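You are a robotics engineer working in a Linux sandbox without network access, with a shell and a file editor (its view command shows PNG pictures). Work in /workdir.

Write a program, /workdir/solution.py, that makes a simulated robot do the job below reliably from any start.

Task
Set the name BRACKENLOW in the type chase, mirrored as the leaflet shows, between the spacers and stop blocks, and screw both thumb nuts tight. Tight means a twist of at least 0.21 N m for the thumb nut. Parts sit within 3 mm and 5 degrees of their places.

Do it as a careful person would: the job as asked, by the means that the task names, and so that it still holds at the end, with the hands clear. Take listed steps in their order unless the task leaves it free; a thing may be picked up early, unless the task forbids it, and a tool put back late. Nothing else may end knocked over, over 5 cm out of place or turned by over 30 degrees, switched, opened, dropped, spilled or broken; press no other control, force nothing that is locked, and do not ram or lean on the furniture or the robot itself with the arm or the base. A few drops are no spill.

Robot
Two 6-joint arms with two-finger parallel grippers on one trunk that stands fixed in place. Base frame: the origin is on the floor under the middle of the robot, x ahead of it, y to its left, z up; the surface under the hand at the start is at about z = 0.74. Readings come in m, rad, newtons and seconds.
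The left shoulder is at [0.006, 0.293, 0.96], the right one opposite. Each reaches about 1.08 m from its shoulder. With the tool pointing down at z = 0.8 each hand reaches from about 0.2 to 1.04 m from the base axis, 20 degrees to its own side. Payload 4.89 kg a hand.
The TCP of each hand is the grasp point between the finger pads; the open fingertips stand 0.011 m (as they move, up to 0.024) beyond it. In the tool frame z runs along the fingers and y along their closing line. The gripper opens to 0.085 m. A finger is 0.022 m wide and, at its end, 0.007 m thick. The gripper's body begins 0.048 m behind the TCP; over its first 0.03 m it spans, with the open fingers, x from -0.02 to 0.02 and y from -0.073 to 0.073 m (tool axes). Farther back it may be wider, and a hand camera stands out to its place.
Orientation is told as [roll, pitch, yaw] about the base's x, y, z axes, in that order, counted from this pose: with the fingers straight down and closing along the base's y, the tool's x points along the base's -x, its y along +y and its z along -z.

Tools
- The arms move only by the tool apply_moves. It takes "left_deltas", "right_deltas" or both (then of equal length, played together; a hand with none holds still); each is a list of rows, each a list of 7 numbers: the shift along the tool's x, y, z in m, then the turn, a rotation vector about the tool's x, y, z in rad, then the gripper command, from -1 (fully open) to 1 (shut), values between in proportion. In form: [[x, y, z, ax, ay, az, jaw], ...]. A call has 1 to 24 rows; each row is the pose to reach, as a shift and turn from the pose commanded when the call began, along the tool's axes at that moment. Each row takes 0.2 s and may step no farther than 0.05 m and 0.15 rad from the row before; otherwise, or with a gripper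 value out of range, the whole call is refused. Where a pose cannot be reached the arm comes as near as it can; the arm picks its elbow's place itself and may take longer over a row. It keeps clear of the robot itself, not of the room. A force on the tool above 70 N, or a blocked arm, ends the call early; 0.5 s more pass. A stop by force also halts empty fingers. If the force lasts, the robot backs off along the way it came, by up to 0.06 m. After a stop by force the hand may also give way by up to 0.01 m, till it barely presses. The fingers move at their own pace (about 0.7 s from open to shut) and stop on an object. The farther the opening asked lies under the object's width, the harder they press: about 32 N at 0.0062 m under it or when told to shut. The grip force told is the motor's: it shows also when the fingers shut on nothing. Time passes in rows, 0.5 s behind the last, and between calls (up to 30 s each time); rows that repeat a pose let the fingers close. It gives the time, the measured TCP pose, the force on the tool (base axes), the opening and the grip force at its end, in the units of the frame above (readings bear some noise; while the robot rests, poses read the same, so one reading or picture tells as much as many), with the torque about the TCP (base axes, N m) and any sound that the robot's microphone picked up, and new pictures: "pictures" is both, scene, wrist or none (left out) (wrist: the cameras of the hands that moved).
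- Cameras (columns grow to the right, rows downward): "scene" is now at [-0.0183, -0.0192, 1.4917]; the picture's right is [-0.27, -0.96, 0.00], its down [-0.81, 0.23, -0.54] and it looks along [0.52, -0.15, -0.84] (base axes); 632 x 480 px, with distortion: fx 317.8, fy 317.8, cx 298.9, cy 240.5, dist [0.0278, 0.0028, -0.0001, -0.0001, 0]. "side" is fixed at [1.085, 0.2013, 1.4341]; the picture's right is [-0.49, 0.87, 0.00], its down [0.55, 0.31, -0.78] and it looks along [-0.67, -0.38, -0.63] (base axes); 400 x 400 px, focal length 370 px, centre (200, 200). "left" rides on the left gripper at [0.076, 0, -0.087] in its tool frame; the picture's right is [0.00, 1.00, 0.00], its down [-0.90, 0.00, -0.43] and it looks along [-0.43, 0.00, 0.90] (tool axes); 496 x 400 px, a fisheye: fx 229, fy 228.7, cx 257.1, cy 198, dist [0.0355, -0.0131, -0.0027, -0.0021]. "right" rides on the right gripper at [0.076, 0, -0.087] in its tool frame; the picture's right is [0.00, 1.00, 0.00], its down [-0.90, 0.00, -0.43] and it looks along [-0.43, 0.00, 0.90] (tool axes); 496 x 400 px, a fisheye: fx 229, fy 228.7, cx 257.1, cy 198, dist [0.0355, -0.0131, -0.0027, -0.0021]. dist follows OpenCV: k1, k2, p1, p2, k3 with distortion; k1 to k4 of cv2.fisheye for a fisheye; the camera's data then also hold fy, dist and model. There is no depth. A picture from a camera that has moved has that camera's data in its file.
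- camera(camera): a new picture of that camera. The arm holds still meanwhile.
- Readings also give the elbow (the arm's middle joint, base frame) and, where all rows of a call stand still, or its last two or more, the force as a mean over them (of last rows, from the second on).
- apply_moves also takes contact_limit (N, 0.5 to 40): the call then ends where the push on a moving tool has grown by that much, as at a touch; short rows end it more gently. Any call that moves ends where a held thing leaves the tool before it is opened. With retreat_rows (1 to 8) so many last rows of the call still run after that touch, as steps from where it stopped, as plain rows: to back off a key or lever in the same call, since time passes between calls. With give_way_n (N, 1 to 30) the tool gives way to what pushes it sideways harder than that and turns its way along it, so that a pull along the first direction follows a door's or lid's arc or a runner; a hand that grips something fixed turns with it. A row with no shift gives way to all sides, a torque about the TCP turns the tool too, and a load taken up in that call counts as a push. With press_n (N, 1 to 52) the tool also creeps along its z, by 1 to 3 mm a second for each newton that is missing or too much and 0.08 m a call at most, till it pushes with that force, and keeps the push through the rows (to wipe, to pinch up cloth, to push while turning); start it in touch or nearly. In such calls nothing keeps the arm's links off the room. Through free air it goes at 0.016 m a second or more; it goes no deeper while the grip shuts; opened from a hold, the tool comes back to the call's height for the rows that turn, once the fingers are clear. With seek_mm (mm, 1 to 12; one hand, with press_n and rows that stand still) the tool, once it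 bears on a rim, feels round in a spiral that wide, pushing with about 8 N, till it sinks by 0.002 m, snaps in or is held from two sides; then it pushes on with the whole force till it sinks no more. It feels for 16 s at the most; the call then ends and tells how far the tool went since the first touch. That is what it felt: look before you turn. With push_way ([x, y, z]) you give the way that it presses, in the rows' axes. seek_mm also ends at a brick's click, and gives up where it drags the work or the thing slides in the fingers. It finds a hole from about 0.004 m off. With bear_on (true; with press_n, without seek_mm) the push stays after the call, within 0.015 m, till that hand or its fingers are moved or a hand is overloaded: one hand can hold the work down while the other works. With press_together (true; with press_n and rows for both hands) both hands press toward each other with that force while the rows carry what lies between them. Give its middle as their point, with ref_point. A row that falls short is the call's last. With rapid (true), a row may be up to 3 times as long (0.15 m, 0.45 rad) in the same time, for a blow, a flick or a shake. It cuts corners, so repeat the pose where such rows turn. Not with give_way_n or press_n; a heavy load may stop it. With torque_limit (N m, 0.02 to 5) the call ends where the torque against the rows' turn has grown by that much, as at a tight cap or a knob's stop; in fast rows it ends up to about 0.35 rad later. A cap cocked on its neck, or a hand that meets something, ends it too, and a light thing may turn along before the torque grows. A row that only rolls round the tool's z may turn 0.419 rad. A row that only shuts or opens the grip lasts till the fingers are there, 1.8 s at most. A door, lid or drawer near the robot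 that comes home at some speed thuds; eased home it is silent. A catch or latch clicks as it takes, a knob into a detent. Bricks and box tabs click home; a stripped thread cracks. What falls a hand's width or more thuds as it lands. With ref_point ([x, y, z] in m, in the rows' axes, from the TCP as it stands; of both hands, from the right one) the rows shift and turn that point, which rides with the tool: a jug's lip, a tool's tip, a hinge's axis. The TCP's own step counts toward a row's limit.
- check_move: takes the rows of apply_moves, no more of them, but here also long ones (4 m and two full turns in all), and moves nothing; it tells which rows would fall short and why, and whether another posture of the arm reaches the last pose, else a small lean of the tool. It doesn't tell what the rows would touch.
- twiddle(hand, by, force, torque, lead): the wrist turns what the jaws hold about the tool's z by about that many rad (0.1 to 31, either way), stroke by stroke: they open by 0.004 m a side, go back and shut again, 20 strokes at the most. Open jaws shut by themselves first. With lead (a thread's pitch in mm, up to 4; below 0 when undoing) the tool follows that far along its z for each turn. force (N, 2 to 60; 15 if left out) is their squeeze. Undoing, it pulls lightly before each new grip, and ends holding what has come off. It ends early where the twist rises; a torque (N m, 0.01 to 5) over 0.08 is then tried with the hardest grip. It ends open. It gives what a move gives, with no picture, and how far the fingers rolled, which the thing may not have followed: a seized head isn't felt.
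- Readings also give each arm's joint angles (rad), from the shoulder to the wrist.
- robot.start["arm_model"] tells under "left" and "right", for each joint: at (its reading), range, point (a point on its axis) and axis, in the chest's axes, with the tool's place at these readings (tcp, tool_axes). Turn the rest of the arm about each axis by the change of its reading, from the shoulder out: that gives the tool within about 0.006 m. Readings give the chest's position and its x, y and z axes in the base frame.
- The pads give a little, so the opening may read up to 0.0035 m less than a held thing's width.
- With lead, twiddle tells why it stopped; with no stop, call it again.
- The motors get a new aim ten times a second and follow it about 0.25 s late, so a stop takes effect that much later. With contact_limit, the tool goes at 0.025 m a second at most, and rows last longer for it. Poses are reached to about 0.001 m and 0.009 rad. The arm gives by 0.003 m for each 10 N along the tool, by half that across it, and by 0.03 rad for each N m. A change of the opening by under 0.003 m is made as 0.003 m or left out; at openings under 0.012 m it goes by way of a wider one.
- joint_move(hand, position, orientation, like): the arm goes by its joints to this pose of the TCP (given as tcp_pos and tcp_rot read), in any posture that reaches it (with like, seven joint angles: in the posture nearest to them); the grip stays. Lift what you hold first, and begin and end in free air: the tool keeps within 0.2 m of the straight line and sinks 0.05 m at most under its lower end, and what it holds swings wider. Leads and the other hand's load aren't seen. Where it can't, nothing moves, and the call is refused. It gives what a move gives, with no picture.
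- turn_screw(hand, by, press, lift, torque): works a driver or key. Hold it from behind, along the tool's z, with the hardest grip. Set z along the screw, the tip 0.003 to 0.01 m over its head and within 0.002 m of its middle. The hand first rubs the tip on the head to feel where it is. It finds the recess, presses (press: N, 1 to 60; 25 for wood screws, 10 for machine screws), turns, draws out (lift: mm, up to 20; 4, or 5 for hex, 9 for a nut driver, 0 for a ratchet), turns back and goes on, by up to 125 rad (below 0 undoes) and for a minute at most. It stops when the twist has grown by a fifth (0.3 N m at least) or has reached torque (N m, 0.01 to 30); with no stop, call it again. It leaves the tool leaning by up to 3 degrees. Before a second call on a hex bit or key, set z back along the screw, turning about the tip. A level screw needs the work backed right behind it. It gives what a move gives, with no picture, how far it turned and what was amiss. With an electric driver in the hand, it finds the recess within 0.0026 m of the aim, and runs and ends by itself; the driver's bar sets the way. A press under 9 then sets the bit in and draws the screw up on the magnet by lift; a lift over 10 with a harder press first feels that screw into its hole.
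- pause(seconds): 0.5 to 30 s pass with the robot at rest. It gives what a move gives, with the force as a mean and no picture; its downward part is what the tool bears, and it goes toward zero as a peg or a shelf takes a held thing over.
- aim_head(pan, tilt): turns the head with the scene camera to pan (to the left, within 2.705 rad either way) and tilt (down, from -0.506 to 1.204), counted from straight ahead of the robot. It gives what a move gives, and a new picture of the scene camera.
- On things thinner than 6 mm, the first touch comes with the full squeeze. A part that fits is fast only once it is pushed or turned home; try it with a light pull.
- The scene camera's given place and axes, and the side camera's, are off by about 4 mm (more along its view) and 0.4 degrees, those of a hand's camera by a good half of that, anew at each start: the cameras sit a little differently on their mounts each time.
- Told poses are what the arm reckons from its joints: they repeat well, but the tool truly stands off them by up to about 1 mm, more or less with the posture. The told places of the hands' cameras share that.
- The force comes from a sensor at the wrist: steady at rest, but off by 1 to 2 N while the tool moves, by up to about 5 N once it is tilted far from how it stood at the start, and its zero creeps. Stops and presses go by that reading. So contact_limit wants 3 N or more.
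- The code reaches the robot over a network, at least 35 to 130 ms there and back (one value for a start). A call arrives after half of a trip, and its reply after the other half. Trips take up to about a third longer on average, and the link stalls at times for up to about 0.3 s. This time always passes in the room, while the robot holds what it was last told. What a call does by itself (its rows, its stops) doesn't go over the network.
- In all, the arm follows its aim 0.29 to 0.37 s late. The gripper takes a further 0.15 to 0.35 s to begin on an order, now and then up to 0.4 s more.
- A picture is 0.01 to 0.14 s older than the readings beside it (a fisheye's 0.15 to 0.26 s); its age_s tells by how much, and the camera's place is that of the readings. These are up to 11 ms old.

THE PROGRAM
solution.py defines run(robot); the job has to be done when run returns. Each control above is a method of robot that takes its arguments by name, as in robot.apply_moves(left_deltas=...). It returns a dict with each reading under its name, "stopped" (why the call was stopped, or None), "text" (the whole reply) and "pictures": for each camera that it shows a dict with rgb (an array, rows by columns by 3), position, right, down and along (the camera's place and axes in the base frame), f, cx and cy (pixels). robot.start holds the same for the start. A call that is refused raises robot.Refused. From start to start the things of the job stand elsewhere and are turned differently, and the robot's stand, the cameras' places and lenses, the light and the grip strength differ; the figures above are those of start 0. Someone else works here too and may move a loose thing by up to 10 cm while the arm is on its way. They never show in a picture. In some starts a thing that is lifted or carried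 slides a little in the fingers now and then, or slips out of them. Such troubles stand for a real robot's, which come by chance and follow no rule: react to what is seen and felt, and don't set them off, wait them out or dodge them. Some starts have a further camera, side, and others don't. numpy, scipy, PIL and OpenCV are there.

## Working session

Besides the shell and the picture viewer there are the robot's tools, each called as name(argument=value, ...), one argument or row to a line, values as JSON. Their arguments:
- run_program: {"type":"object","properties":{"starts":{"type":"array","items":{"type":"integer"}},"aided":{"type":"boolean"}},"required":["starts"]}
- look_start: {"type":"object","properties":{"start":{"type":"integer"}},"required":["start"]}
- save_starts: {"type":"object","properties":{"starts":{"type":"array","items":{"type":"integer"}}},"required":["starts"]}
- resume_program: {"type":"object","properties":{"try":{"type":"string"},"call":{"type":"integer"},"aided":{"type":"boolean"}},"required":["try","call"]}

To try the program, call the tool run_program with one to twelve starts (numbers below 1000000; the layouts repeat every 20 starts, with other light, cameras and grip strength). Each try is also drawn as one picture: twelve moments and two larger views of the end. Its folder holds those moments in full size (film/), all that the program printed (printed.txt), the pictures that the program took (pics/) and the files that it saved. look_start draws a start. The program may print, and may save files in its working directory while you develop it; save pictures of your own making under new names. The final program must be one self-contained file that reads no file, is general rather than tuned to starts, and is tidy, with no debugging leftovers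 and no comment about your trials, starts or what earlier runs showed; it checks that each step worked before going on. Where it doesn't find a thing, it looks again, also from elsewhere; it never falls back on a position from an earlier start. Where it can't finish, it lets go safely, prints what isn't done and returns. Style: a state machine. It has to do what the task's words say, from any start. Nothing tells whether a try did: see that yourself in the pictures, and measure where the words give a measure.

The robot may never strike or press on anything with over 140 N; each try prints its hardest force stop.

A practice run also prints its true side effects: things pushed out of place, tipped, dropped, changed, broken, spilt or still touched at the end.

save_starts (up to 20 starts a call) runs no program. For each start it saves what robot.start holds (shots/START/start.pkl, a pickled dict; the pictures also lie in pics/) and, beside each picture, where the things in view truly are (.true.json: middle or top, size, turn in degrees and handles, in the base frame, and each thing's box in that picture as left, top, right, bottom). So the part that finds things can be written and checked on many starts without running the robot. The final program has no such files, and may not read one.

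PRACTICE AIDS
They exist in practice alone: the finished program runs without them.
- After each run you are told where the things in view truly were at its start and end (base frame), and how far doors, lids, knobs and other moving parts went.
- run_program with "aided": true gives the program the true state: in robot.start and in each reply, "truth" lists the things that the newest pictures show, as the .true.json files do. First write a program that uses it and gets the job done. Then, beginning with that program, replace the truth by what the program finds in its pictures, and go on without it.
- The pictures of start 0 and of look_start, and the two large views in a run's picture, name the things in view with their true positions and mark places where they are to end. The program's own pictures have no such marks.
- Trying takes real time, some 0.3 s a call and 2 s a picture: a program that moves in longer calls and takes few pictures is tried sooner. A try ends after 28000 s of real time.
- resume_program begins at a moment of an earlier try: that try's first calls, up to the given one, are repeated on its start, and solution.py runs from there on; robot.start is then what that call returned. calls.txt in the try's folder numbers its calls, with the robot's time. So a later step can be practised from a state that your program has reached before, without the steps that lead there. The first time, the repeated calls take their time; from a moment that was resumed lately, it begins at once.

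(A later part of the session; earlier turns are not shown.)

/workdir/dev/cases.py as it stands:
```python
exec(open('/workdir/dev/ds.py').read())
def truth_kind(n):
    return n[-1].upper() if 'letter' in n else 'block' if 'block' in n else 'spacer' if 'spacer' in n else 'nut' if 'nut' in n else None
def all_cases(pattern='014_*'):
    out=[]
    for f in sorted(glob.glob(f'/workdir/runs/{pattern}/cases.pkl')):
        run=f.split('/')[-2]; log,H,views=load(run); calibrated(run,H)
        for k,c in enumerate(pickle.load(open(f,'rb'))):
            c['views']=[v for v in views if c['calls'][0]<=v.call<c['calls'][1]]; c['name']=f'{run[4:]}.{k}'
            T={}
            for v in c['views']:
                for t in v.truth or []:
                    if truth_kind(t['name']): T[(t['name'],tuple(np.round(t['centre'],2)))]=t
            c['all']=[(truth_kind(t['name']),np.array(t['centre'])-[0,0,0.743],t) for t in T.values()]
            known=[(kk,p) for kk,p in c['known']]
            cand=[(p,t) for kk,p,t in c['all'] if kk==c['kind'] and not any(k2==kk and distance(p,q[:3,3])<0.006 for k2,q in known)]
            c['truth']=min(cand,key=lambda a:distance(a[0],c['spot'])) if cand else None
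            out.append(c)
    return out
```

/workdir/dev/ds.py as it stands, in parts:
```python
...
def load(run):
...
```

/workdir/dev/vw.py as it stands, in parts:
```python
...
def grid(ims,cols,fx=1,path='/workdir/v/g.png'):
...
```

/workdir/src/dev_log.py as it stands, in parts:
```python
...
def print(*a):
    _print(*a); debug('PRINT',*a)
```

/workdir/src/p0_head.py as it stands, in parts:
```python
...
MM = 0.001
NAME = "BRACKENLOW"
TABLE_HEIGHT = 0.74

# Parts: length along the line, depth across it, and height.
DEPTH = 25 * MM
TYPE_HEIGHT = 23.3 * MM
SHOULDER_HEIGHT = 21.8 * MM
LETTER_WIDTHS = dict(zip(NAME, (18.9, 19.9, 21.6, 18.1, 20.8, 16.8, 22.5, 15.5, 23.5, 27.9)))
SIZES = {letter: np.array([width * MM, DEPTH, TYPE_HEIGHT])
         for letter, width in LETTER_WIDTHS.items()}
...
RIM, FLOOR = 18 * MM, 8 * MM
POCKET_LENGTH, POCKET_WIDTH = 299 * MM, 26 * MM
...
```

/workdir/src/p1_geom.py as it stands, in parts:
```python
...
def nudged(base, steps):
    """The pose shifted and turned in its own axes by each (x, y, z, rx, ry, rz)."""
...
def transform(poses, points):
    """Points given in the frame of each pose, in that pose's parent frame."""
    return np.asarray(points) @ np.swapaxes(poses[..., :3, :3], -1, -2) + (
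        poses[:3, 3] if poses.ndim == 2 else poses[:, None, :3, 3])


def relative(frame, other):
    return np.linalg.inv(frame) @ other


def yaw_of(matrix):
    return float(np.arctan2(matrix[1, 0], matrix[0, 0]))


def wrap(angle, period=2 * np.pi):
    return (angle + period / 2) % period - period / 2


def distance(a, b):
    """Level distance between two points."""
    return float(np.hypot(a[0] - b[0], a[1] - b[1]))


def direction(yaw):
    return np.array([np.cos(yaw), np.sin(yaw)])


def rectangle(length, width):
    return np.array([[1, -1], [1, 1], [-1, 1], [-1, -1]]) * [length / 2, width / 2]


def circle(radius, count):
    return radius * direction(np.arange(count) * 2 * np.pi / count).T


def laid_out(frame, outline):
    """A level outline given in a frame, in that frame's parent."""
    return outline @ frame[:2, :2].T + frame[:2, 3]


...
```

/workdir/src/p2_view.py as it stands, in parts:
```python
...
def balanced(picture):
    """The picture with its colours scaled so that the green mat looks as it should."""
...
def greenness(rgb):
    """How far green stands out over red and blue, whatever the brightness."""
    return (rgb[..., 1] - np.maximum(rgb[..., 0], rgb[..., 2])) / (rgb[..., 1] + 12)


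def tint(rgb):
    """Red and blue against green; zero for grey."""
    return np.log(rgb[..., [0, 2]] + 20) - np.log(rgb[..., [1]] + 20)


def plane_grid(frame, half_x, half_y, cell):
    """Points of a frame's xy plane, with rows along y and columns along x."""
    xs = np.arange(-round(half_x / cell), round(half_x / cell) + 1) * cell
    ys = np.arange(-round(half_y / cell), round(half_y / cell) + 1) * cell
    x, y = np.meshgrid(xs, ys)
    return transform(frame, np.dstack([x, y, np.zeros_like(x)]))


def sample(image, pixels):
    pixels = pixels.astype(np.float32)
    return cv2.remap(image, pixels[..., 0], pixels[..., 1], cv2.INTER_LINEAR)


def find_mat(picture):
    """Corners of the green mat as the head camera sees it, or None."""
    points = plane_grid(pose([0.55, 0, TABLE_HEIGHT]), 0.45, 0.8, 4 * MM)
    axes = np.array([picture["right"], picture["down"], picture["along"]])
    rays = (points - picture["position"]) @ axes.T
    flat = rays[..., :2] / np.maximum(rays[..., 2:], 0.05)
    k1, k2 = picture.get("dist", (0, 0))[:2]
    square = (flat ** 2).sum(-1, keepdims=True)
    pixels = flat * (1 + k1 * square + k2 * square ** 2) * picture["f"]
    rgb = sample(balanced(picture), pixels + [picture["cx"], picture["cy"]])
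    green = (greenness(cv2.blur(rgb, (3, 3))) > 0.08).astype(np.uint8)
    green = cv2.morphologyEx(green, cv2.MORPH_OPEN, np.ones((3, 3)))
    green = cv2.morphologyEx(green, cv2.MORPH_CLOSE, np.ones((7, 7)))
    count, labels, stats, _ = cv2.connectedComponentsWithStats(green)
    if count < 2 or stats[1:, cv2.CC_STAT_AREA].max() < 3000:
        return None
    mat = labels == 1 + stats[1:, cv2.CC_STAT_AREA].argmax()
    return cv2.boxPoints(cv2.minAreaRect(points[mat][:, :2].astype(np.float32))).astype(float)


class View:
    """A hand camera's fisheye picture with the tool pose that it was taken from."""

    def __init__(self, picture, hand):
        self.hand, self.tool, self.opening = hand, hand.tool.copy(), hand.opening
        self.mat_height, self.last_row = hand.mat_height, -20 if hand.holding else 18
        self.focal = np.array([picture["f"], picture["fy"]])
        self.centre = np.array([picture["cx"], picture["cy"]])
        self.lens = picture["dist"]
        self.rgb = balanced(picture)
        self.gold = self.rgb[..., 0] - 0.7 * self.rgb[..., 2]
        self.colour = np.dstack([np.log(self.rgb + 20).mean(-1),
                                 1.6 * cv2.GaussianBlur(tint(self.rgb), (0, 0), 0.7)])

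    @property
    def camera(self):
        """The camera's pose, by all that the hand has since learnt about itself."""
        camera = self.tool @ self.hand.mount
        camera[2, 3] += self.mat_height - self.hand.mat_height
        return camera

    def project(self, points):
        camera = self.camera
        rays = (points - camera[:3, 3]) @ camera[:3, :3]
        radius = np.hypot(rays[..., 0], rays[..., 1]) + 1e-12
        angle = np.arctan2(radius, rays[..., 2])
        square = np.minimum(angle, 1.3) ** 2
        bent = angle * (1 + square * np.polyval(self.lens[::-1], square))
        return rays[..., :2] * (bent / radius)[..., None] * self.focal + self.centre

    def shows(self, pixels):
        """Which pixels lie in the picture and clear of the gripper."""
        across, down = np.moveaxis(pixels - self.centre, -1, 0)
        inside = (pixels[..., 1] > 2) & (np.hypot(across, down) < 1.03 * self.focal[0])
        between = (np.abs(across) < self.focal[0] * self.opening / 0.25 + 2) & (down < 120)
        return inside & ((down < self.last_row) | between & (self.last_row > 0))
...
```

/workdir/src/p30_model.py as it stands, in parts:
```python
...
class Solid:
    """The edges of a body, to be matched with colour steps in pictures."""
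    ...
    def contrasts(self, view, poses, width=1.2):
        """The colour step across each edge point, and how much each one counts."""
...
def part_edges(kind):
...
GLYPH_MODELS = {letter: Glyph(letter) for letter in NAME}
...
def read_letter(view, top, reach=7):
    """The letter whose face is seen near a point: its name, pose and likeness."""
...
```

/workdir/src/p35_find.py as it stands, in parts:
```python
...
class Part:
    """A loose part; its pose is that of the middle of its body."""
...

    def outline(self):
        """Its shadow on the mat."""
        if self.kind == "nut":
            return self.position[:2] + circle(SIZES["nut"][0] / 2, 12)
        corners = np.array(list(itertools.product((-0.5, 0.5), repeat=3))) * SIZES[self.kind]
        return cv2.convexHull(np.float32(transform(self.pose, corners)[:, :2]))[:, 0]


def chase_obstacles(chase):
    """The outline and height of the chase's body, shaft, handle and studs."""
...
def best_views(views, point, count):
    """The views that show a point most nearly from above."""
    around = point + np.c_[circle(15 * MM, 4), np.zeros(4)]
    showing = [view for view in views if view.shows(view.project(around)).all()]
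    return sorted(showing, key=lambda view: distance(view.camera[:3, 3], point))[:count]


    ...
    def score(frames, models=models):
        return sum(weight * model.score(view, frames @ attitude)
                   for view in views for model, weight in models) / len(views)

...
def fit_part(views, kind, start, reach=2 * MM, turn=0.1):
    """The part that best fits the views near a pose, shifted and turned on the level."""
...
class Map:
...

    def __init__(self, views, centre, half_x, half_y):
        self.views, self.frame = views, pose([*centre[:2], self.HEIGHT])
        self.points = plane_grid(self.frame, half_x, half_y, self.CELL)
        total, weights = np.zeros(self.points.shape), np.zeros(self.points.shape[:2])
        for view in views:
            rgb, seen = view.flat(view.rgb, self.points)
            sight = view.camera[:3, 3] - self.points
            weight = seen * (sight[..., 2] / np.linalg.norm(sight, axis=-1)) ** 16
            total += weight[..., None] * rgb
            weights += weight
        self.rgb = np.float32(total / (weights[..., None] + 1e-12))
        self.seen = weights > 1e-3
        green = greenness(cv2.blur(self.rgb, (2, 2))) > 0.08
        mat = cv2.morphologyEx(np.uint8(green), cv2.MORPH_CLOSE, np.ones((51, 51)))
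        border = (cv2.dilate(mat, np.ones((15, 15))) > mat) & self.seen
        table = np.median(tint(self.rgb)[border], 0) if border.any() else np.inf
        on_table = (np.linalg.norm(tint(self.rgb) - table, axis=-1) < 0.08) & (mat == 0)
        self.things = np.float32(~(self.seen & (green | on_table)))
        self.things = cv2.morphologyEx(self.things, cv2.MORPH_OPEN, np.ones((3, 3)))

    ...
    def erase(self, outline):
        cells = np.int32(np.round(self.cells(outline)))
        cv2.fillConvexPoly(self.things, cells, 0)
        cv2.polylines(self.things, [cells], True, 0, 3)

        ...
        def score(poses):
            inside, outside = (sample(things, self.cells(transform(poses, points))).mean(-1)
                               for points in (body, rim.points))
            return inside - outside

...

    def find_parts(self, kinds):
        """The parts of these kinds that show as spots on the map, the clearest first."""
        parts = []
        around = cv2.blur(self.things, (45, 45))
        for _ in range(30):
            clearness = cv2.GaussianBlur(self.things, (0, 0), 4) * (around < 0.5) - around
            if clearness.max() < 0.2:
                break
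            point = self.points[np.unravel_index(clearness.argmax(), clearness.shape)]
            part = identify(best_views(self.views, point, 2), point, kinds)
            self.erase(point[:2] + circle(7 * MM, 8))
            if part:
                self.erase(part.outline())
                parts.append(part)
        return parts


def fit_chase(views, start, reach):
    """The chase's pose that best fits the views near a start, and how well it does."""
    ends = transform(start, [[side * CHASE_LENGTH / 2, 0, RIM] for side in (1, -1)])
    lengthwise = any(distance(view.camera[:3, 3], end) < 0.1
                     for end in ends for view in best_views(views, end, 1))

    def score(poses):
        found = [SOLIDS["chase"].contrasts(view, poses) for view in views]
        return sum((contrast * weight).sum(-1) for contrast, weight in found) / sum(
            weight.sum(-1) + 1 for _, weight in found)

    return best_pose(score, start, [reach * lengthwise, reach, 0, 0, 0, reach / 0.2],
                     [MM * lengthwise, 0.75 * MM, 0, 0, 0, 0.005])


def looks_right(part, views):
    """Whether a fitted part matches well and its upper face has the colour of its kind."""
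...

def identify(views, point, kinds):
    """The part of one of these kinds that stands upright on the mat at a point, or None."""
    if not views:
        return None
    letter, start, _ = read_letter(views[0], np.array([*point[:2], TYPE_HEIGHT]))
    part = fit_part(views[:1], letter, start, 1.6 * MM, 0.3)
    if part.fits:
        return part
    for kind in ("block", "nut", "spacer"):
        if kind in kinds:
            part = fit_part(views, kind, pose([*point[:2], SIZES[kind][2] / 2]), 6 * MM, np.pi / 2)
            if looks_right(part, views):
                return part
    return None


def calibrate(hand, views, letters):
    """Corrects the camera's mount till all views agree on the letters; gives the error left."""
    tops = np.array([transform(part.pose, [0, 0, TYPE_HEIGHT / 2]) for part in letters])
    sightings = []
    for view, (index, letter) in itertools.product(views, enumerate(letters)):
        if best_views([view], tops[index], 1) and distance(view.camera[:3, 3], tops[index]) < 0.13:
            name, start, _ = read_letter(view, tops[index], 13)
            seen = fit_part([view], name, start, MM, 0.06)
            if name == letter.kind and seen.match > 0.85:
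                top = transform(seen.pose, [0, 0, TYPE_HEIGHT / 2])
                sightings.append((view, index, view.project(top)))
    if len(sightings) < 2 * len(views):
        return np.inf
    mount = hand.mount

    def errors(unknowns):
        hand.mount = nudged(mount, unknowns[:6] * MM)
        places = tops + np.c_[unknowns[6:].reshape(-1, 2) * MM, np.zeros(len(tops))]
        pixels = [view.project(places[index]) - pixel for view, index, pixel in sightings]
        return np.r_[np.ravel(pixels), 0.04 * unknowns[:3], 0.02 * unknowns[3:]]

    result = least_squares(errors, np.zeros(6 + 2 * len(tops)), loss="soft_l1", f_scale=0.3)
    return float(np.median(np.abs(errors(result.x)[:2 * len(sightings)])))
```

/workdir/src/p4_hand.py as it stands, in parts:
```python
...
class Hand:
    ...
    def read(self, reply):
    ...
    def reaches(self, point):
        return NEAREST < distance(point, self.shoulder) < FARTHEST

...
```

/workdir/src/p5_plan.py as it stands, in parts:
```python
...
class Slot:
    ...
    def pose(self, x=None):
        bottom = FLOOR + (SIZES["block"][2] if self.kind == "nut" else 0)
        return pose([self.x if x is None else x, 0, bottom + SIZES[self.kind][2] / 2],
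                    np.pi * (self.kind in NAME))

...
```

```bash
cd /workdir && cp -r src src_v1 && python - <<'EOF'
def sub(p,old,new):
    s=open(p).read(); assert s.count(old)==1,(p,old[:40],s.count(old)); open(p,'w').write(s.replace(old,new))
def between(p,a,b,new):
    s=open(p).read(); i=s.index(a); j=s.index(b,i) if b else len(s); open(p,'w').write(s[:i]+new+s[j:])

sub('src/p0_head.py','TABLE_HEIGHT = 0.74\n','''TABLE_HEIGHT = 0.74
MAT_HALF = np.array([235, 170]) * MM

# The leaflet leans back from just beyond the mat's right-hand edge.
LEAFLET_GAP, LEAFLET_SLOPE, LEAFLET_TOP = 15 * MM, 1.73, 270 * MM
''')
between('src/p2_view.py','def find_mat','class View','''def find_mat(picture):
    """The middle of the green mat as the head camera sees it, or None."""
    cell = 4 * MM
    points = plane_grid(pose([0.55, 0, TABLE_HEIGHT]), 0.5, 0.8, cell)
    axes = np.array([picture["right"], picture["down"], picture["along"]])
    rays = (points - picture["position"]) @ axes.T
    flat = rays[..., :2] / np.maximum(rays[..., 2:], 0.05)
    k1, k2 = picture.get("dist", (0, 0))[:2]
    square = (flat ** 2).sum(-1, keepdims=True)
    pixels = flat * (1 + k1 * square + k2 * square ** 2) * picture["f"]
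    rgb = cv2.blur(sample(balanced(picture), pixels + [picture["cx"], picture["cy"]]), (3, 3))
    green = np.float32((greenness(rgb) > 0.08) & (rgb[..., 1] > 50))
    cover = cv2.blur(green, tuple(int(side) for side in 2 * MAT_HALF / cell),
                     borderType=cv2.BORDER_CONSTANT)
    if cover.max() < 0.4:
        return None
    return points[cover > cover.max() - 0.01].mean(0)[:2]


''')
p='src/p35_find.py'
between(p,'    @property\n    def half_height','    @property\n    def bottom','''    @property
    def upright(self):
        return self.pose[2, 2] > 0.99

    @property
    def stands(self):
        """Whether it stands upright on the bare mat."""
        return self.upright and self.bottom < 3 * MM

    @property
    def half_height(self):
        return self.extent([0, 0, 1]) / 2

''')
sub(p,'''    def outline(self):
''','''    def extent(self, way):
        """Its size measured along a direction."""
        shares = np.abs(way @ self.pose[:3, :3])
        if self.kind == "nut":
            shares = np.array([np.hypot(*shares[:2]), 0, shares[2]])
        return float(shares @ SIZES[self.kind])

    def outline(self):
''')
sub(p,'''        if self.kind == "nut":
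            return self.position''','''        if self.kind == "nut" and self.upright:
            return self.position''')
between(p,'    def find_parts','def fit_chase','''    def spots(self):
        """Yields the places of small things that are not erased yet, the clearest first."""
        around = cv2.blur(self.things, (45, 45))
        for _ in range(30):
            clearness = cv2.GaussianBlur(self.things, (0, 0), 4) * (around < 0.5) - around
            if clearness.max() < 0.2:
                return
            spot = self.points[np.unravel_index(clearness.argmax(), clearness.shape)]
            self.erase(spot[:2] + circle(7 * MM, 8))
            yield spot


''')
between(p,'def identify','def calibrate','''def identify(views, point):
    """The part that stands upright on the mat at a point, or None."""
    views = best_views(views, point, 2)
    if not views:
        return None
    letter, start, _ = read_letter(views[0], np.array([*point[:2], TYPE_HEIGHT]))
    part = fit_part(views[:1], letter, start, 1.6 * MM, 0.3)
    if part.fits:
        return part
    for kind in ("block", "nut", "spacer"):
        part = fit_part(views, kind, pose([*point[:2], SIZES[kind][2] / 2]), 6 * MM, np.pi / 2)
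        if looks_right(part, views):
            return part
    return None


''')
sub(p,'''    def __init__(self, views, centre, half_x, half_y):
        self.views, self.frame = views, pose([*centre[:2], self.HEIGHT])
        self.points = plane_grid(self.frame, half_x, half_y, self.CELL)''','''    def __init__(self, views, mat):
        self.views, self.frame = views, pose([*mat, self.HEIGHT])
        self.points = plane_grid(self.frame, *(MAT_HALF + 0.06), self.CELL)''')
EOF
cat > src/p37_hunt.py <<'EOF'


# ---------------------------------------------------------------- finding fallen parts

QUARTER_TURNS = nudged(np.eye(4), np.c_[np.zeros((24, 3)), Rotation.create_group("O").as_rotvec()])
HUNT_REACH = 35 * MM


class Relief:
    """The heights of all that stands on the mat, on a grid of millimetres."""

    CELLS = 800

    def __init__(self, mat, chase, obstacles):
        self.mat, self.corner = mat, mat - self.CELLS / 2 * MM
        heights = np.zeros((self.CELLS, self.CELLS), np.float32)
        body, *others = chase_obstacles(chase)
        pocket = laid_out(chase, rectangle(POCKET_LENGTH, POCKET_WIDTH)), FLOOR
        for outline, top in [body, pocket] + sorted(others + obstacles, key=lambda other: other[1]):
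            cv2.fillConvexPoly(heights, np.int32((outline - self.corner) / MM * 16), top, shift=4)
        self.least = cv2.erode(heights, np.ones((5, 5)))
        self.most = np.maximum(cv2.dilate(heights, np.ones((3, 3))), MM)

    def under(self, grid, points):
        cells = np.clip(np.int32((points[..., :2] - self.corner) / MM + 0.5), 0, self.CELLS - 1)
        return grid[cells[..., 1], cells[..., 0]]

    def hovering(self, poses, points):
        """How far a body with these points could sink from each pose."""
        points = transform(poses, points)
        return (points[..., 2] - self.under(self.least, points)).min(-1)

    def clears(self, points):
        """Whether all points stay above the things on the mat and in front of the leaflet."""
        beyond = self.mat[1] - MAT_HALF[1] - LEAFLET_GAP - points[:, 1]
        leaflet = np.minimum(beyond * LEAFLET_SLOPE, LEAFLET_TOP)
        return bool((points[:, 2] - np.maximum(self.under(self.most, points), leaflet) > MM).all())

    def free_spots(self, hands, near):
        """Places on the mat, first those with room all round and in reach, close to a point."""
        spots = plane_grid(pose([*self.mat, 0]), *(MAT_HALF - 0.04), 0.015).reshape(-1, 3)[:, :2]
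        rooms = cv2.distanceTransform(np.uint8(self.most < 2 * MM), cv2.DIST_L2, 5) * MM

        def merit(spot):
            reached = sum(hand.reaches(spot + step) for hand in hands for step in circle(0.015, 4))
            return 10 * min(self.under(rooms, spot), 0.045) + 0.1 * reached - distance(spot, near)

        return sorted(spots[self.under(rooms, spots) > 0.025], key=merit, reverse=True)


def stuff_of(kind, view):
    """Which pixels have a colour that a part of this kind can have."""
    red, blue = np.moveaxis(tint(view.rgb), -1, 0)
    if kind in NAME:
        likely = (red - blue > 0.2) & (red < 0.45) | (view.rgb[..., 0] > 235)
    else:
        likely = (np.abs(red - blue) < 0.22) & (greenness(view.rgb) < 0.06)
    return cv2.GaussianBlur(np.float32(likely), (0, 0), 1)


def facing(view, points, normals):
    """How squarely a view sees faces; zero where it only grazes them."""
    sight = view.camera[:3, 3] - points
    return np.clip((sight * normals).sum(-1) / np.linalg.norm(sight, axis=-1) - 0.2, 0, 0.3)


def type_face(views, box):
    """Which way a letter's face points: it is the rough side, or else the hidden one."""

    def roughness(turn):
        frame, half = box.pose @ turn, np.abs(SIZES[box.kind] @ turn[:3, :3]) / 2
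        face = plane_grid(frame @ pose([0, 0, half[2] - 0.7 * MM]), *(half[:2] - 4 * MM), 2 * MM)
        weights = [facing(view, face.mean((0, 1)), frame[:3, 2]) for view in views]
        if sum(weights) < 0.05:
            return 0.1 - 0.1 * frame[2, 2]
        lights = [view.flat(view.colour[..., 0], face)[0] for view in views]
        return np.average([sum(np.abs(np.diff(light, axis=axis)).mean() for axis in (0, 1))
                           for light in lights], weights=weights)

    return (box.pose @ max(QUARTER_TURNS, key=roughness))[:3, 2]


def squared_up(part):
    """The part set exactly level if it nearly is, and in the plainest of its equal poses."""
    frame = part.pose.copy()
    if part.kind in ("block", "spacer") and frame[2, 2] < 0:
        frame = nudged(frame, [0, 0, 0, np.pi, 0, 0])
    if part.kind == "nut":
        frame = frame @ pose(yaw=np.arctan2(frame[2, 1], frame[2, 0]))
    steepest = frame[:3, np.abs(frame[2, :3]).argmax()]
    if abs(steepest[2]) > 0.99:
        tilt = Rotation.from_rotvec(np.cross(steepest, [0, 0, np.sign(steepest[2])]))
        frame[:3, :3] = tilt.as_matrix() @ frame[:3, :3]
    part = Part(part.kind, frame, part.match)
    if part.bottom < 3 * MM:
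        frame[2, 3] = part.half_height
    return part


class Hunt:
    """A search in views from all sides for a part that may lie any way up and on anything."""

    def __init__(self, views, kind, relief):
        self.views, self.kind, self.relief = views, kind, relief
        self.solid = Solid(part_edges(kind), 6 * MM)
        self.stuffs = [stuff_of(kind, view) for view in views]
        self.random = np.random.default_rng(0)

    def likeness(self, poses, width=1.2):
        """How well the edges show, less a little for hovering and much for a wrong colour."""
        inner = transform(poses, 0.8 * self.solid.points)
        upper = inner[..., 2] > poses[:, None, 2, 3] + 3 * MM
        edges = filled = total = 0
        for view, stuff in zip(self.views, self.stuffs):
            contrast, weight = self.solid.contrasts(view, poses, width)
            edges += (contrast * weight).sum(-1)
            total += weight.sum(-1)
            filled += (sample(stuff, view.project(inner)) * upper).sum(-1) / upper.sum(-1)
        return (edges / np.maximum(total, 12 * len(self.views))
                - 0.6 * np.maximum(0.85 - filled / len(self.views), 0)
                - 4 * self.relief.hovering(poses, self.solid.points))

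    def legibility(self, poses):
        """How well the letter reads in each pose; neutral where its face is turned away."""
        weights = np.array([facing(view, poses[:, :3, 3], poses[:, :3, 2]) for view in self.views])
        scores = np.array([GLYPH_MODELS[self.kind].score(view, poses) for view in self.views])
        return (weights * scores).sum(0) / (weights.sum(0) + 0.01)

    def settled(self, poses, share=1.0):
        """The poses lifted out of what they sink into, and a share of them let down on it."""
        hovering = self.relief.hovering(poses, self.solid.points)
        poses[:, 2, 3] -= hovering * ((hovering < 0) | (self.random.random(len(poses)) < share))
        return poses

    def climb(self, score, poses, stages):
        """Lets the best poses take random steps uphill; each stage is (survivors, step size)."""
        poses = self.settled(poses, 0.5)
        values = np.concatenate([score(poses[i:i + 1000]) for i in range(0, len(poses), 1000)])
        for survivors, size in stages:
            order = np.argsort(-values)[:survivors]
            poses, values = poses[order], values[order]
            for _ in range(16):
                steps = self.random.normal(size=(len(poses), 6)) * np.repeat([size, size / 0.014], 3)
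                steps *= self.random.random(steps.shape) < 0.5
                moved = self.settled(nudged(poses, steps), 0.6)
                found = score(moved)
                poses[found > values], values = moved[found > values], np.maximum(found, values)
        return poses[np.argsort(-values)]

    def near(self, spot, count=6000):
        """The best fit near a spot."""
        level = nudged(np.eye(4), np.outer(self.random.random(count), [0, 0, 0, 0, 0, np.pi]))
        poses = np.r_[level @ self.random.choice(QUARTER_TURNS, count), level]
        poses[count:, :3, :3] = Rotation.random(count, self.random).as_matrix()
        poses[:, :2, 3] = spot[:2] + self.random.uniform(-HUNT_REACH, HUNT_REACH, (2 * count, 2))
        poses = self.climb(lambda poses: self.likeness(poses, 3), poses,
                           [(400, 3 * MM), (150, 2 * MM), (60, 1.2 * MM)])
        fine = [(192, 1.2 * MM), (96, MM), (40, 0.6 * MM), (10, 0.3 * MM)]
        poses = self.climb(self.likeness, (poses[:8, None] @ QUARTER_TURNS).reshape(-1, 4, 4), fine)
        match = float(self.likeness(poses[:1])[0])
        if self.kind in NAME:
            turned = poses[0] @ QUARTER_TURNS
            turned = turned[turned[:, :3, 2] @ type_face(self.views, Part(self.kind, poses[0])) > 0.7]
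            poses = self.climb(lambda poses: self.likeness(poses) + 0.3 * self.legibility(poses),
                               np.repeat(turned, 10, 0), fine[1:])
            if poses[0, 2, 2] > 0.95:
                match = min(match, float(self.legibility(poses[:1])[0]) - 0.15)
        return squared_up(Part(self.kind, poses[0], match))
EOF
cat > dev/t11.py <<'EOF'
exec(open('/workdir/dev/cases.py').read())
C=all_cases(); ims=[]
mode=sys.argv[1]
sel=[int(a) for a in sys.argv[2:]] or range(len(C))
def known_parts(c):
    out=[]
    for k,q in c['known']:
        m=[(p,t) for kk,p,t in c['all'] if kk==k and distance(p,q[:3,3])<0.02]
        if m and distance(m[0][0],q[:3,3])>0.002: q=pose(m[0][0],np.radians(m[0][1]['yaw']))
        out.append(Part(k,q))
    for k,p,t in c['all']:   # earlier dropped parts count as known
        if t is not c['truth'][1] and not any(distance(p,o.position)<0.006 for o in out) and distance(p,c['truth'][0])>0.004: out.append(Part(k,pose(p,np.radians(t['yaw']))))
    return out
res={} if mode=='true' else pickle.load(open('/workdir/v/hunt.pkl','rb'))
for i in sel:
    c=C[i]
    if not c['truth']: continue
    p,t=c['truth']
    if distance(p,c['spot'])>0.045: continue
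    spot=p[:2]+np.random.default_rng(i).uniform(-0.02,0.02,2)
    t0=time.process_time(); parts=known_parts(c)
    if mode=='false':
        parts.append(Part(c['kind'],res[i])); R=Relief(c['chase'][:2,3],c['chase'],[(q.outline(),q.top) for q in parts]); out=[]
        for k in ('K','spacer','block','nut'):
            q=Hunt(c['views'],k,R).near(c['spot']); out.append(f'{k} {q.match:.2f}'+(str((relative(c['chase'],q.pose)[:3,3]*1e3).round()) if q.match>0.44 else ''))
        print(i,c['kind'],*out,flush=True); continue
    part=Hunt(c['views'],c['kind'],Relief(c['chase'][:2,3],c['chase'],[(q.outline(),q.top) for q in parts])).near(spot)
    res[i]=part.pose
    tilt=np.degrees(np.arccos(np.clip(part.pose[2,2],-1,1))); tt=t['tilt']
    if c['kind'] in ('block','spacer'): tilt,tt=min(tilt,180-tilt),min(tt,180-tt)
    err=(part.position-p)*1e3
    print(i,c['kind'],round(part.match,2),'err',err.round(1),'tilt',round(tilt),tt,'yaw',round(np.degrees(wrap(yaw_of(part.pose)-np.radians(t['yaw'])))) if tt<5 else '-','top',round(part.top*1e3),round((t['foot_top_z'][1]-.743)*1e3),f'{time.process_time()-t0:.1f}s','BAD' if np.abs(err).max()>2.5 or abs(tilt-tt)>12 else '',flush=True)
if mode=='true' and len(sys.argv)==2: pickle.dump(res,open('/workdir/v/hunt.pkl','wb'))
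EOF
OMP_NUM_THREADS=1 python dev/t11.py true
```

```text
1 C 0.67 err [ 0.3 -1.1  0.4] tilt 50 46 yaw - top 37 37 3.2s 
4 K 0.63 err [ 0.3 -0.5 -0.3] tilt 0 0 yaw 1 top 23 23 3.3s 
6 block 0.58 err [ 0.1  0.4 -0.5] tilt 90 90 yaw - top 25 25 4.3s 
7 R 0.66 err [ 0.9  0.3 -0.4] tilt 96 96 yaw - top 41 42 3.3s 
8 E 0.62 err [ 0.1 -0.  -0.2] tilt 0 0 yaw 0 top 31 31 3.2s 
9 nut 0.64 err [ 1.  -0.4  0.6] tilt 0 0 yaw 132 top 33 33 5.8s 
15 N 0.65 err [ 0.1 -1.3 -0.2] tilt 0 0 yaw -2 top 41 41 3.5s 
16 K 0.64 err [-0.6 -0.6 -0.3] tilt 0 0 yaw 1 top 41 41 3.2s 
17 B 0.69 err [-0.2 -1.  -0.5] tilt 90 90 yaw - top 25 25 3.1s 
18 L 0.68 err [ 0.1 -1.3 -0.2] tilt 90 90 yaw - top 16 16 3.1s 
19 spacer 0.57 err [ 0.8 -0.5 -0.1] tilt 0 0 yaw 0 top 20 19 2.3s 
20 R 0.68 err [-0.  -0.6 -0.5] tilt 90 90 yaw - top 25 25 3.1s 
21 K 0.65 err [ 1.  -0.6 -0.3] tilt 0 0 yaw 1 top 41 41 3.3s 
22 C 0.68 err [ 0.4 -1.1  0.5] tilt 90 180 yaw - top 25 23 3.2s BAD
23 nut 0.67 err [ 0.  -0.   0.6] tilt 0 0 yaw 73 top 33 33 5.5s 
24 spacer 0.63 err [1.  0.4 0. ] tilt 90 90 yaw - top 12 12 2.2s 
25 L 0.68 err [ 0.6 -1.5  3.7] tilt 180 90 yaw - top 23 16 3.1s BAD
26 block 0.63 err [ 0.6 -0.6  0. ] tilt 90 90 yaw - top 32 32 4.2s 
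27 spacer 0.57 err [ 0.7 -0.1 -0.5] tilt 90 90 yaw - top 25 25 2.2s 
28 B 0.62 err [-0.4 -0.3 -0.3] tilt 0 0 yaw 0 top 23 23 3.2s 
30 nut 0.68 err [0.3 0.6 0. ] tilt 0 0 yaw -26 top 47 46 5.7s 
31 spacer 0.57 err [-0.3 -0.1 -0.5] tilt 90 90 yaw - top 25 25 2.2s 
33 block 0.62 err [ 0.  -0.2  0. ] tilt 90 90 yaw - top 32 32 4.3s 
34 R 0.62 err [ 0.2  0.5 -0.3] tilt 0 0 yaw 1 top 23 23 3.3s 
35 K 0.68 err [-0.2  0.9 -0.5] tilt 90 90 yaw - top 25 25 3.3s 
36 nut 0.51 err [-0.3  0.1  0.2] tilt 103 103 yaw - top 39 40 5.7s 
37 B 0.65 err [0.  0.4 0.5] tilt 90 90 yaw - top 51 50 3.3s 
38 spacer 0.54 err [-0.6  0.2  0.3] tilt 88 90 yaw - top 31 30 2.2s 
43 W 0.59 err [ 0.1  0.6 -0.3] tilt 0 0 yaw -1 top 41 41 3.9s 
44 L 0.63 err [0.9 0.1 1.6] tilt 147 143 yaw - top 41 40 3.1s 
46 spacer 0.61 err [ 0.8 -0.1  0. ] tilt 90 90 yaw - top 12 12 2.1s 
49 spacer 0.62 err [ 0.2 -1.2  0.7] tilt 90 90 yaw - top 21 20 2.1s 
50 C 0.59 err [-0.3  0.2  0.9] tilt 39 37 yaw - top 42 41 3.1s 
51 L 0.66 err [0.7 0.3 2.6] tilt 140 104 yaw - top 42 36 3.1s BAD
52 A 0.63 err [-0.4  0.3  1. ] tilt 139 141 yaw - top 42 40 3.5s 
53 B 0.63 err [-0.1  0.5 -0.5] tilt 90 90 yaw - top 25 25 3.3s 
54 E 0.59 err [ 0.  -0.4 -0.3] tilt 0 0 yaw 1 top 23 23 3.2s 
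55 block 0.63 err [-0.5  0.2  0. ] tilt 0 0 yaw 0 top 24 24 4.3s 
58 spacer 0.62 err [-0.8  0.1  0. ] tilt 90 90 yaw - top 12 12 2.2s 
59 L 0.69 err [-1.5 -0.1 -0.2] tilt 90 90 yaw - top 16 16 3.0s 
60 O 0.67 err [  0.2 -50.5  -1.2] tilt 90 90 yaw - top 24 25 3.3s BAD
```

```bash
cd /workdir && python - <<'EOF'
p='src/p37_hunt.py'
s=open(p).read()
i=s.index("        if self.kind in NAME:\n            turned"); j=s.index("        return squared_up")
s=s[:i]+'''        if self.kind in NAME:
            face = type_face(self.views, Part(self.kind, poses[0]))

            def score(poses):
                return (self.likeness(poses) + 0.06 * np.maximum(poses[:, :3, 2] @ face, 0)
                        + 0.3 * np.maximum(self.legibility(poses) - 0.3, 0))

            poses = self.climb(score, np.repeat(poses[0] @ QUARTER_TURNS, 8, 0), fine)
            if poses[0, 2, 2] > 0.95:
                match = min(match, float(self.legibility(poses[:1])[0]) - 0.15)
'''+s[j:]
open(p,'w').write(s)
EOF
OMP_NUM_THREADS=1 python dev/t11.py true | grep -v -E 'spacer|block|nut'
```

```text
1 C 0.67 err [ 0.3 -1.   0.5] tilt 50 46 yaw - top 37 37 4.7s 
4 K 0.63 err [ 0.3 -0.5 -0.3] tilt 0 0 yaw 1 top 23 23 4.9s 
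7 R 0.66 err [ 0.6 -0.3 -0.4] tilt 96 96 yaw - top 41 42 4.5s 
8 E 0.62 err [ 0.2 -0.2 -0.3] tilt 0 0 yaw 0 top 31 31 4.3s 
15 N 0.65 err [ 0.1 -1.2 -0.2] tilt 0 0 yaw -1 top 41 41 5.4s 
16 K 0.64 err [-0.6 -0.6 -0.3] tilt 0 0 yaw 1 top 41 41 5.1s 
17 B 0.69 err [-0.2 -1.  -0.5] tilt 90 90 yaw - top 25 25 4.7s 
18 L 0.68 err [ 0.2 -0.9 -0.2] tilt 90 90 yaw - top 16 16 4.4s 
20 R 0.68 err [-0.  -0.9 -0.5] tilt 90 90 yaw - top 25 25 4.6s 
21 K 0.65 err [ 1.  -0.5 -0.3] tilt 0 0 yaw 1 top 41 41 5.0s 
22 C 0.68 err [ 0.1 -0.5  0.5] tilt 90 180 yaw - top 25 23 4.7s BAD
25 L 0.68 err [ 0.4 -0.5 -0.2] tilt 90 90 yaw - top 16 16 4.4s 
28 B 0.62 err [-0.5 -0.4 -0.3] tilt 0 0 yaw 0 top 23 23 4.7s 
34 R 0.62 err [ 0.2  0.5 -0.3] tilt 0 0 yaw 0 top 23 23 4.8s 
35 K 0.68 err [-0.2  0.9 -0.5] tilt 90 90 yaw - top 25 25 4.9s 
37 B 0.65 err [0.  0.3 0.5] tilt 90 90 yaw - top 51 50 4.8s 
43 W 0.59 err [ 0.1  0.5 -0.3] tilt 0 0 yaw -1 top 41 41 6.2s 
44 L 0.63 err [0.9 0.1 1.6] tilt 147 143 yaw - top 41 40 4.5s 
50 C 0.59 err [-0.3  0.3  0.9] tilt 39 37 yaw - top 42 41 4.7s 
51 L 0.66 err [-0.   0.3  0.4] tilt 68 104 yaw - top 38 36 4.3s BAD
52 A 0.63 err [-0.1  0.3  1. ] tilt 140 141 yaw - top 42 40 5.1s 
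53 B 0.63 err [-0.2  0.4 -0.5] tilt 90 90 yaw - top 25 25 4.9s 
54 E 0.59 err [-0.  -0.3 -0.3] tilt 0 0 yaw 1 top 23 23 4.8s 
59 L 0.69 err [-1.4 -0.1 -0.2] tilt 90 90 yaw - top 16 16 4.6s 
60 O 0.67 err [  0.2 -50.7  -1.2] tilt 90 90 yaw - top 24 25 5.6s BAD
```

```bash
cd /workdir && OMP_NUM_THREADS=1 python dev/t11.py false 1 4 6 7 8 9 15 16 17 19 21 23 24 26 28 30 31 35 36 37 38 43 44 49 50 51 55
```

```text
1 C K 0.13 spacer 0.44[-85.   1.  17.] block 0.31 nut 0.35
4 K K 0.65[127. 100.  10.] spacer 0.20 block 0.02 nut 0.01
6 block K 0.65[12. 92. 13.] spacer 0.62[-20.  92.  10.] block 0.58[  4. 121.  13.] nut 0.29
7 R K 0.07 spacer 0.48[138.  -0.  15.] block 0.36 nut 0.41
8 E K 0.08 spacer 0.44[-119.   -3.   23.] block 0.36 nut 0.36
9 nut K 0.29 spacer 0.45[75. -0. 15.] block 0.32 nut 0.34
15 N K 0.12 spacer 0.40 block 0.36 nut 0.38
16 K K 0.63[ 29. -16.  30.] spacer 0.38 block 0.33 nut 0.36
17 B K 0.65[-30. -49.  13.] spacer 0.42 block 0.34 nut 0.37
19 spacer K -0.15 spacer 0.57[17. 74. 10.] block 0.29 nut 0.35
21 K K 0.64[99. 16. 30.] spacer 0.53[138.   0.  15.] block 0.39 nut 0.41
23 nut K 0.02 spacer 0.39 block 0.31 nut 0.36
24 spacer K 0.32 spacer 0.62[-27.  43.   6.] block 0.31 nut 0.27
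26 block K 0.28 spacer 0.23 block 0.63[ 98. 127.  16.] nut 0.21
28 B K 0.32 spacer 0.41 block 0.32 nut 0.37
30 nut K 0.29 spacer 0.39 block 0.33 nut 0.37
31 spacer K 0.21 spacer 0.45[-22.  46.  18.] block 0.35 nut 0.67[29.  0. 39.]
35 K K 0.68[102. -58.  13.] spacer 0.40 block 0.30 nut 0.36
36 nut K -0.18 spacer 0.38 block 0.32 nut 0.33
37 B K 0.61[59.  2. 42.] spacer 0.32 block 0.26 nut 0.36
38 spacer K 0.32 spacer 0.41 block 0.29 nut 0.31
43 W K 0.13 spacer 0.40 block 0.33 nut 0.39
44 L K 0.21 spacer 0.38 block 0.31 nut 0.33
49 spacer K -0.15 spacer 0.62[71. -0. 15.] block 0.34 nut 0.36
50 C K 0.20 spacer 0.48[-138.   -1.   15.] block 0.33 nut 0.39
51 L K 0.06 spacer 0.54[71. -1. 15.] block 0.31 nut 0.32
55 block K 0.17 spacer 0.23 block 0.49[-136.  139.   13.] nut 0.25
```

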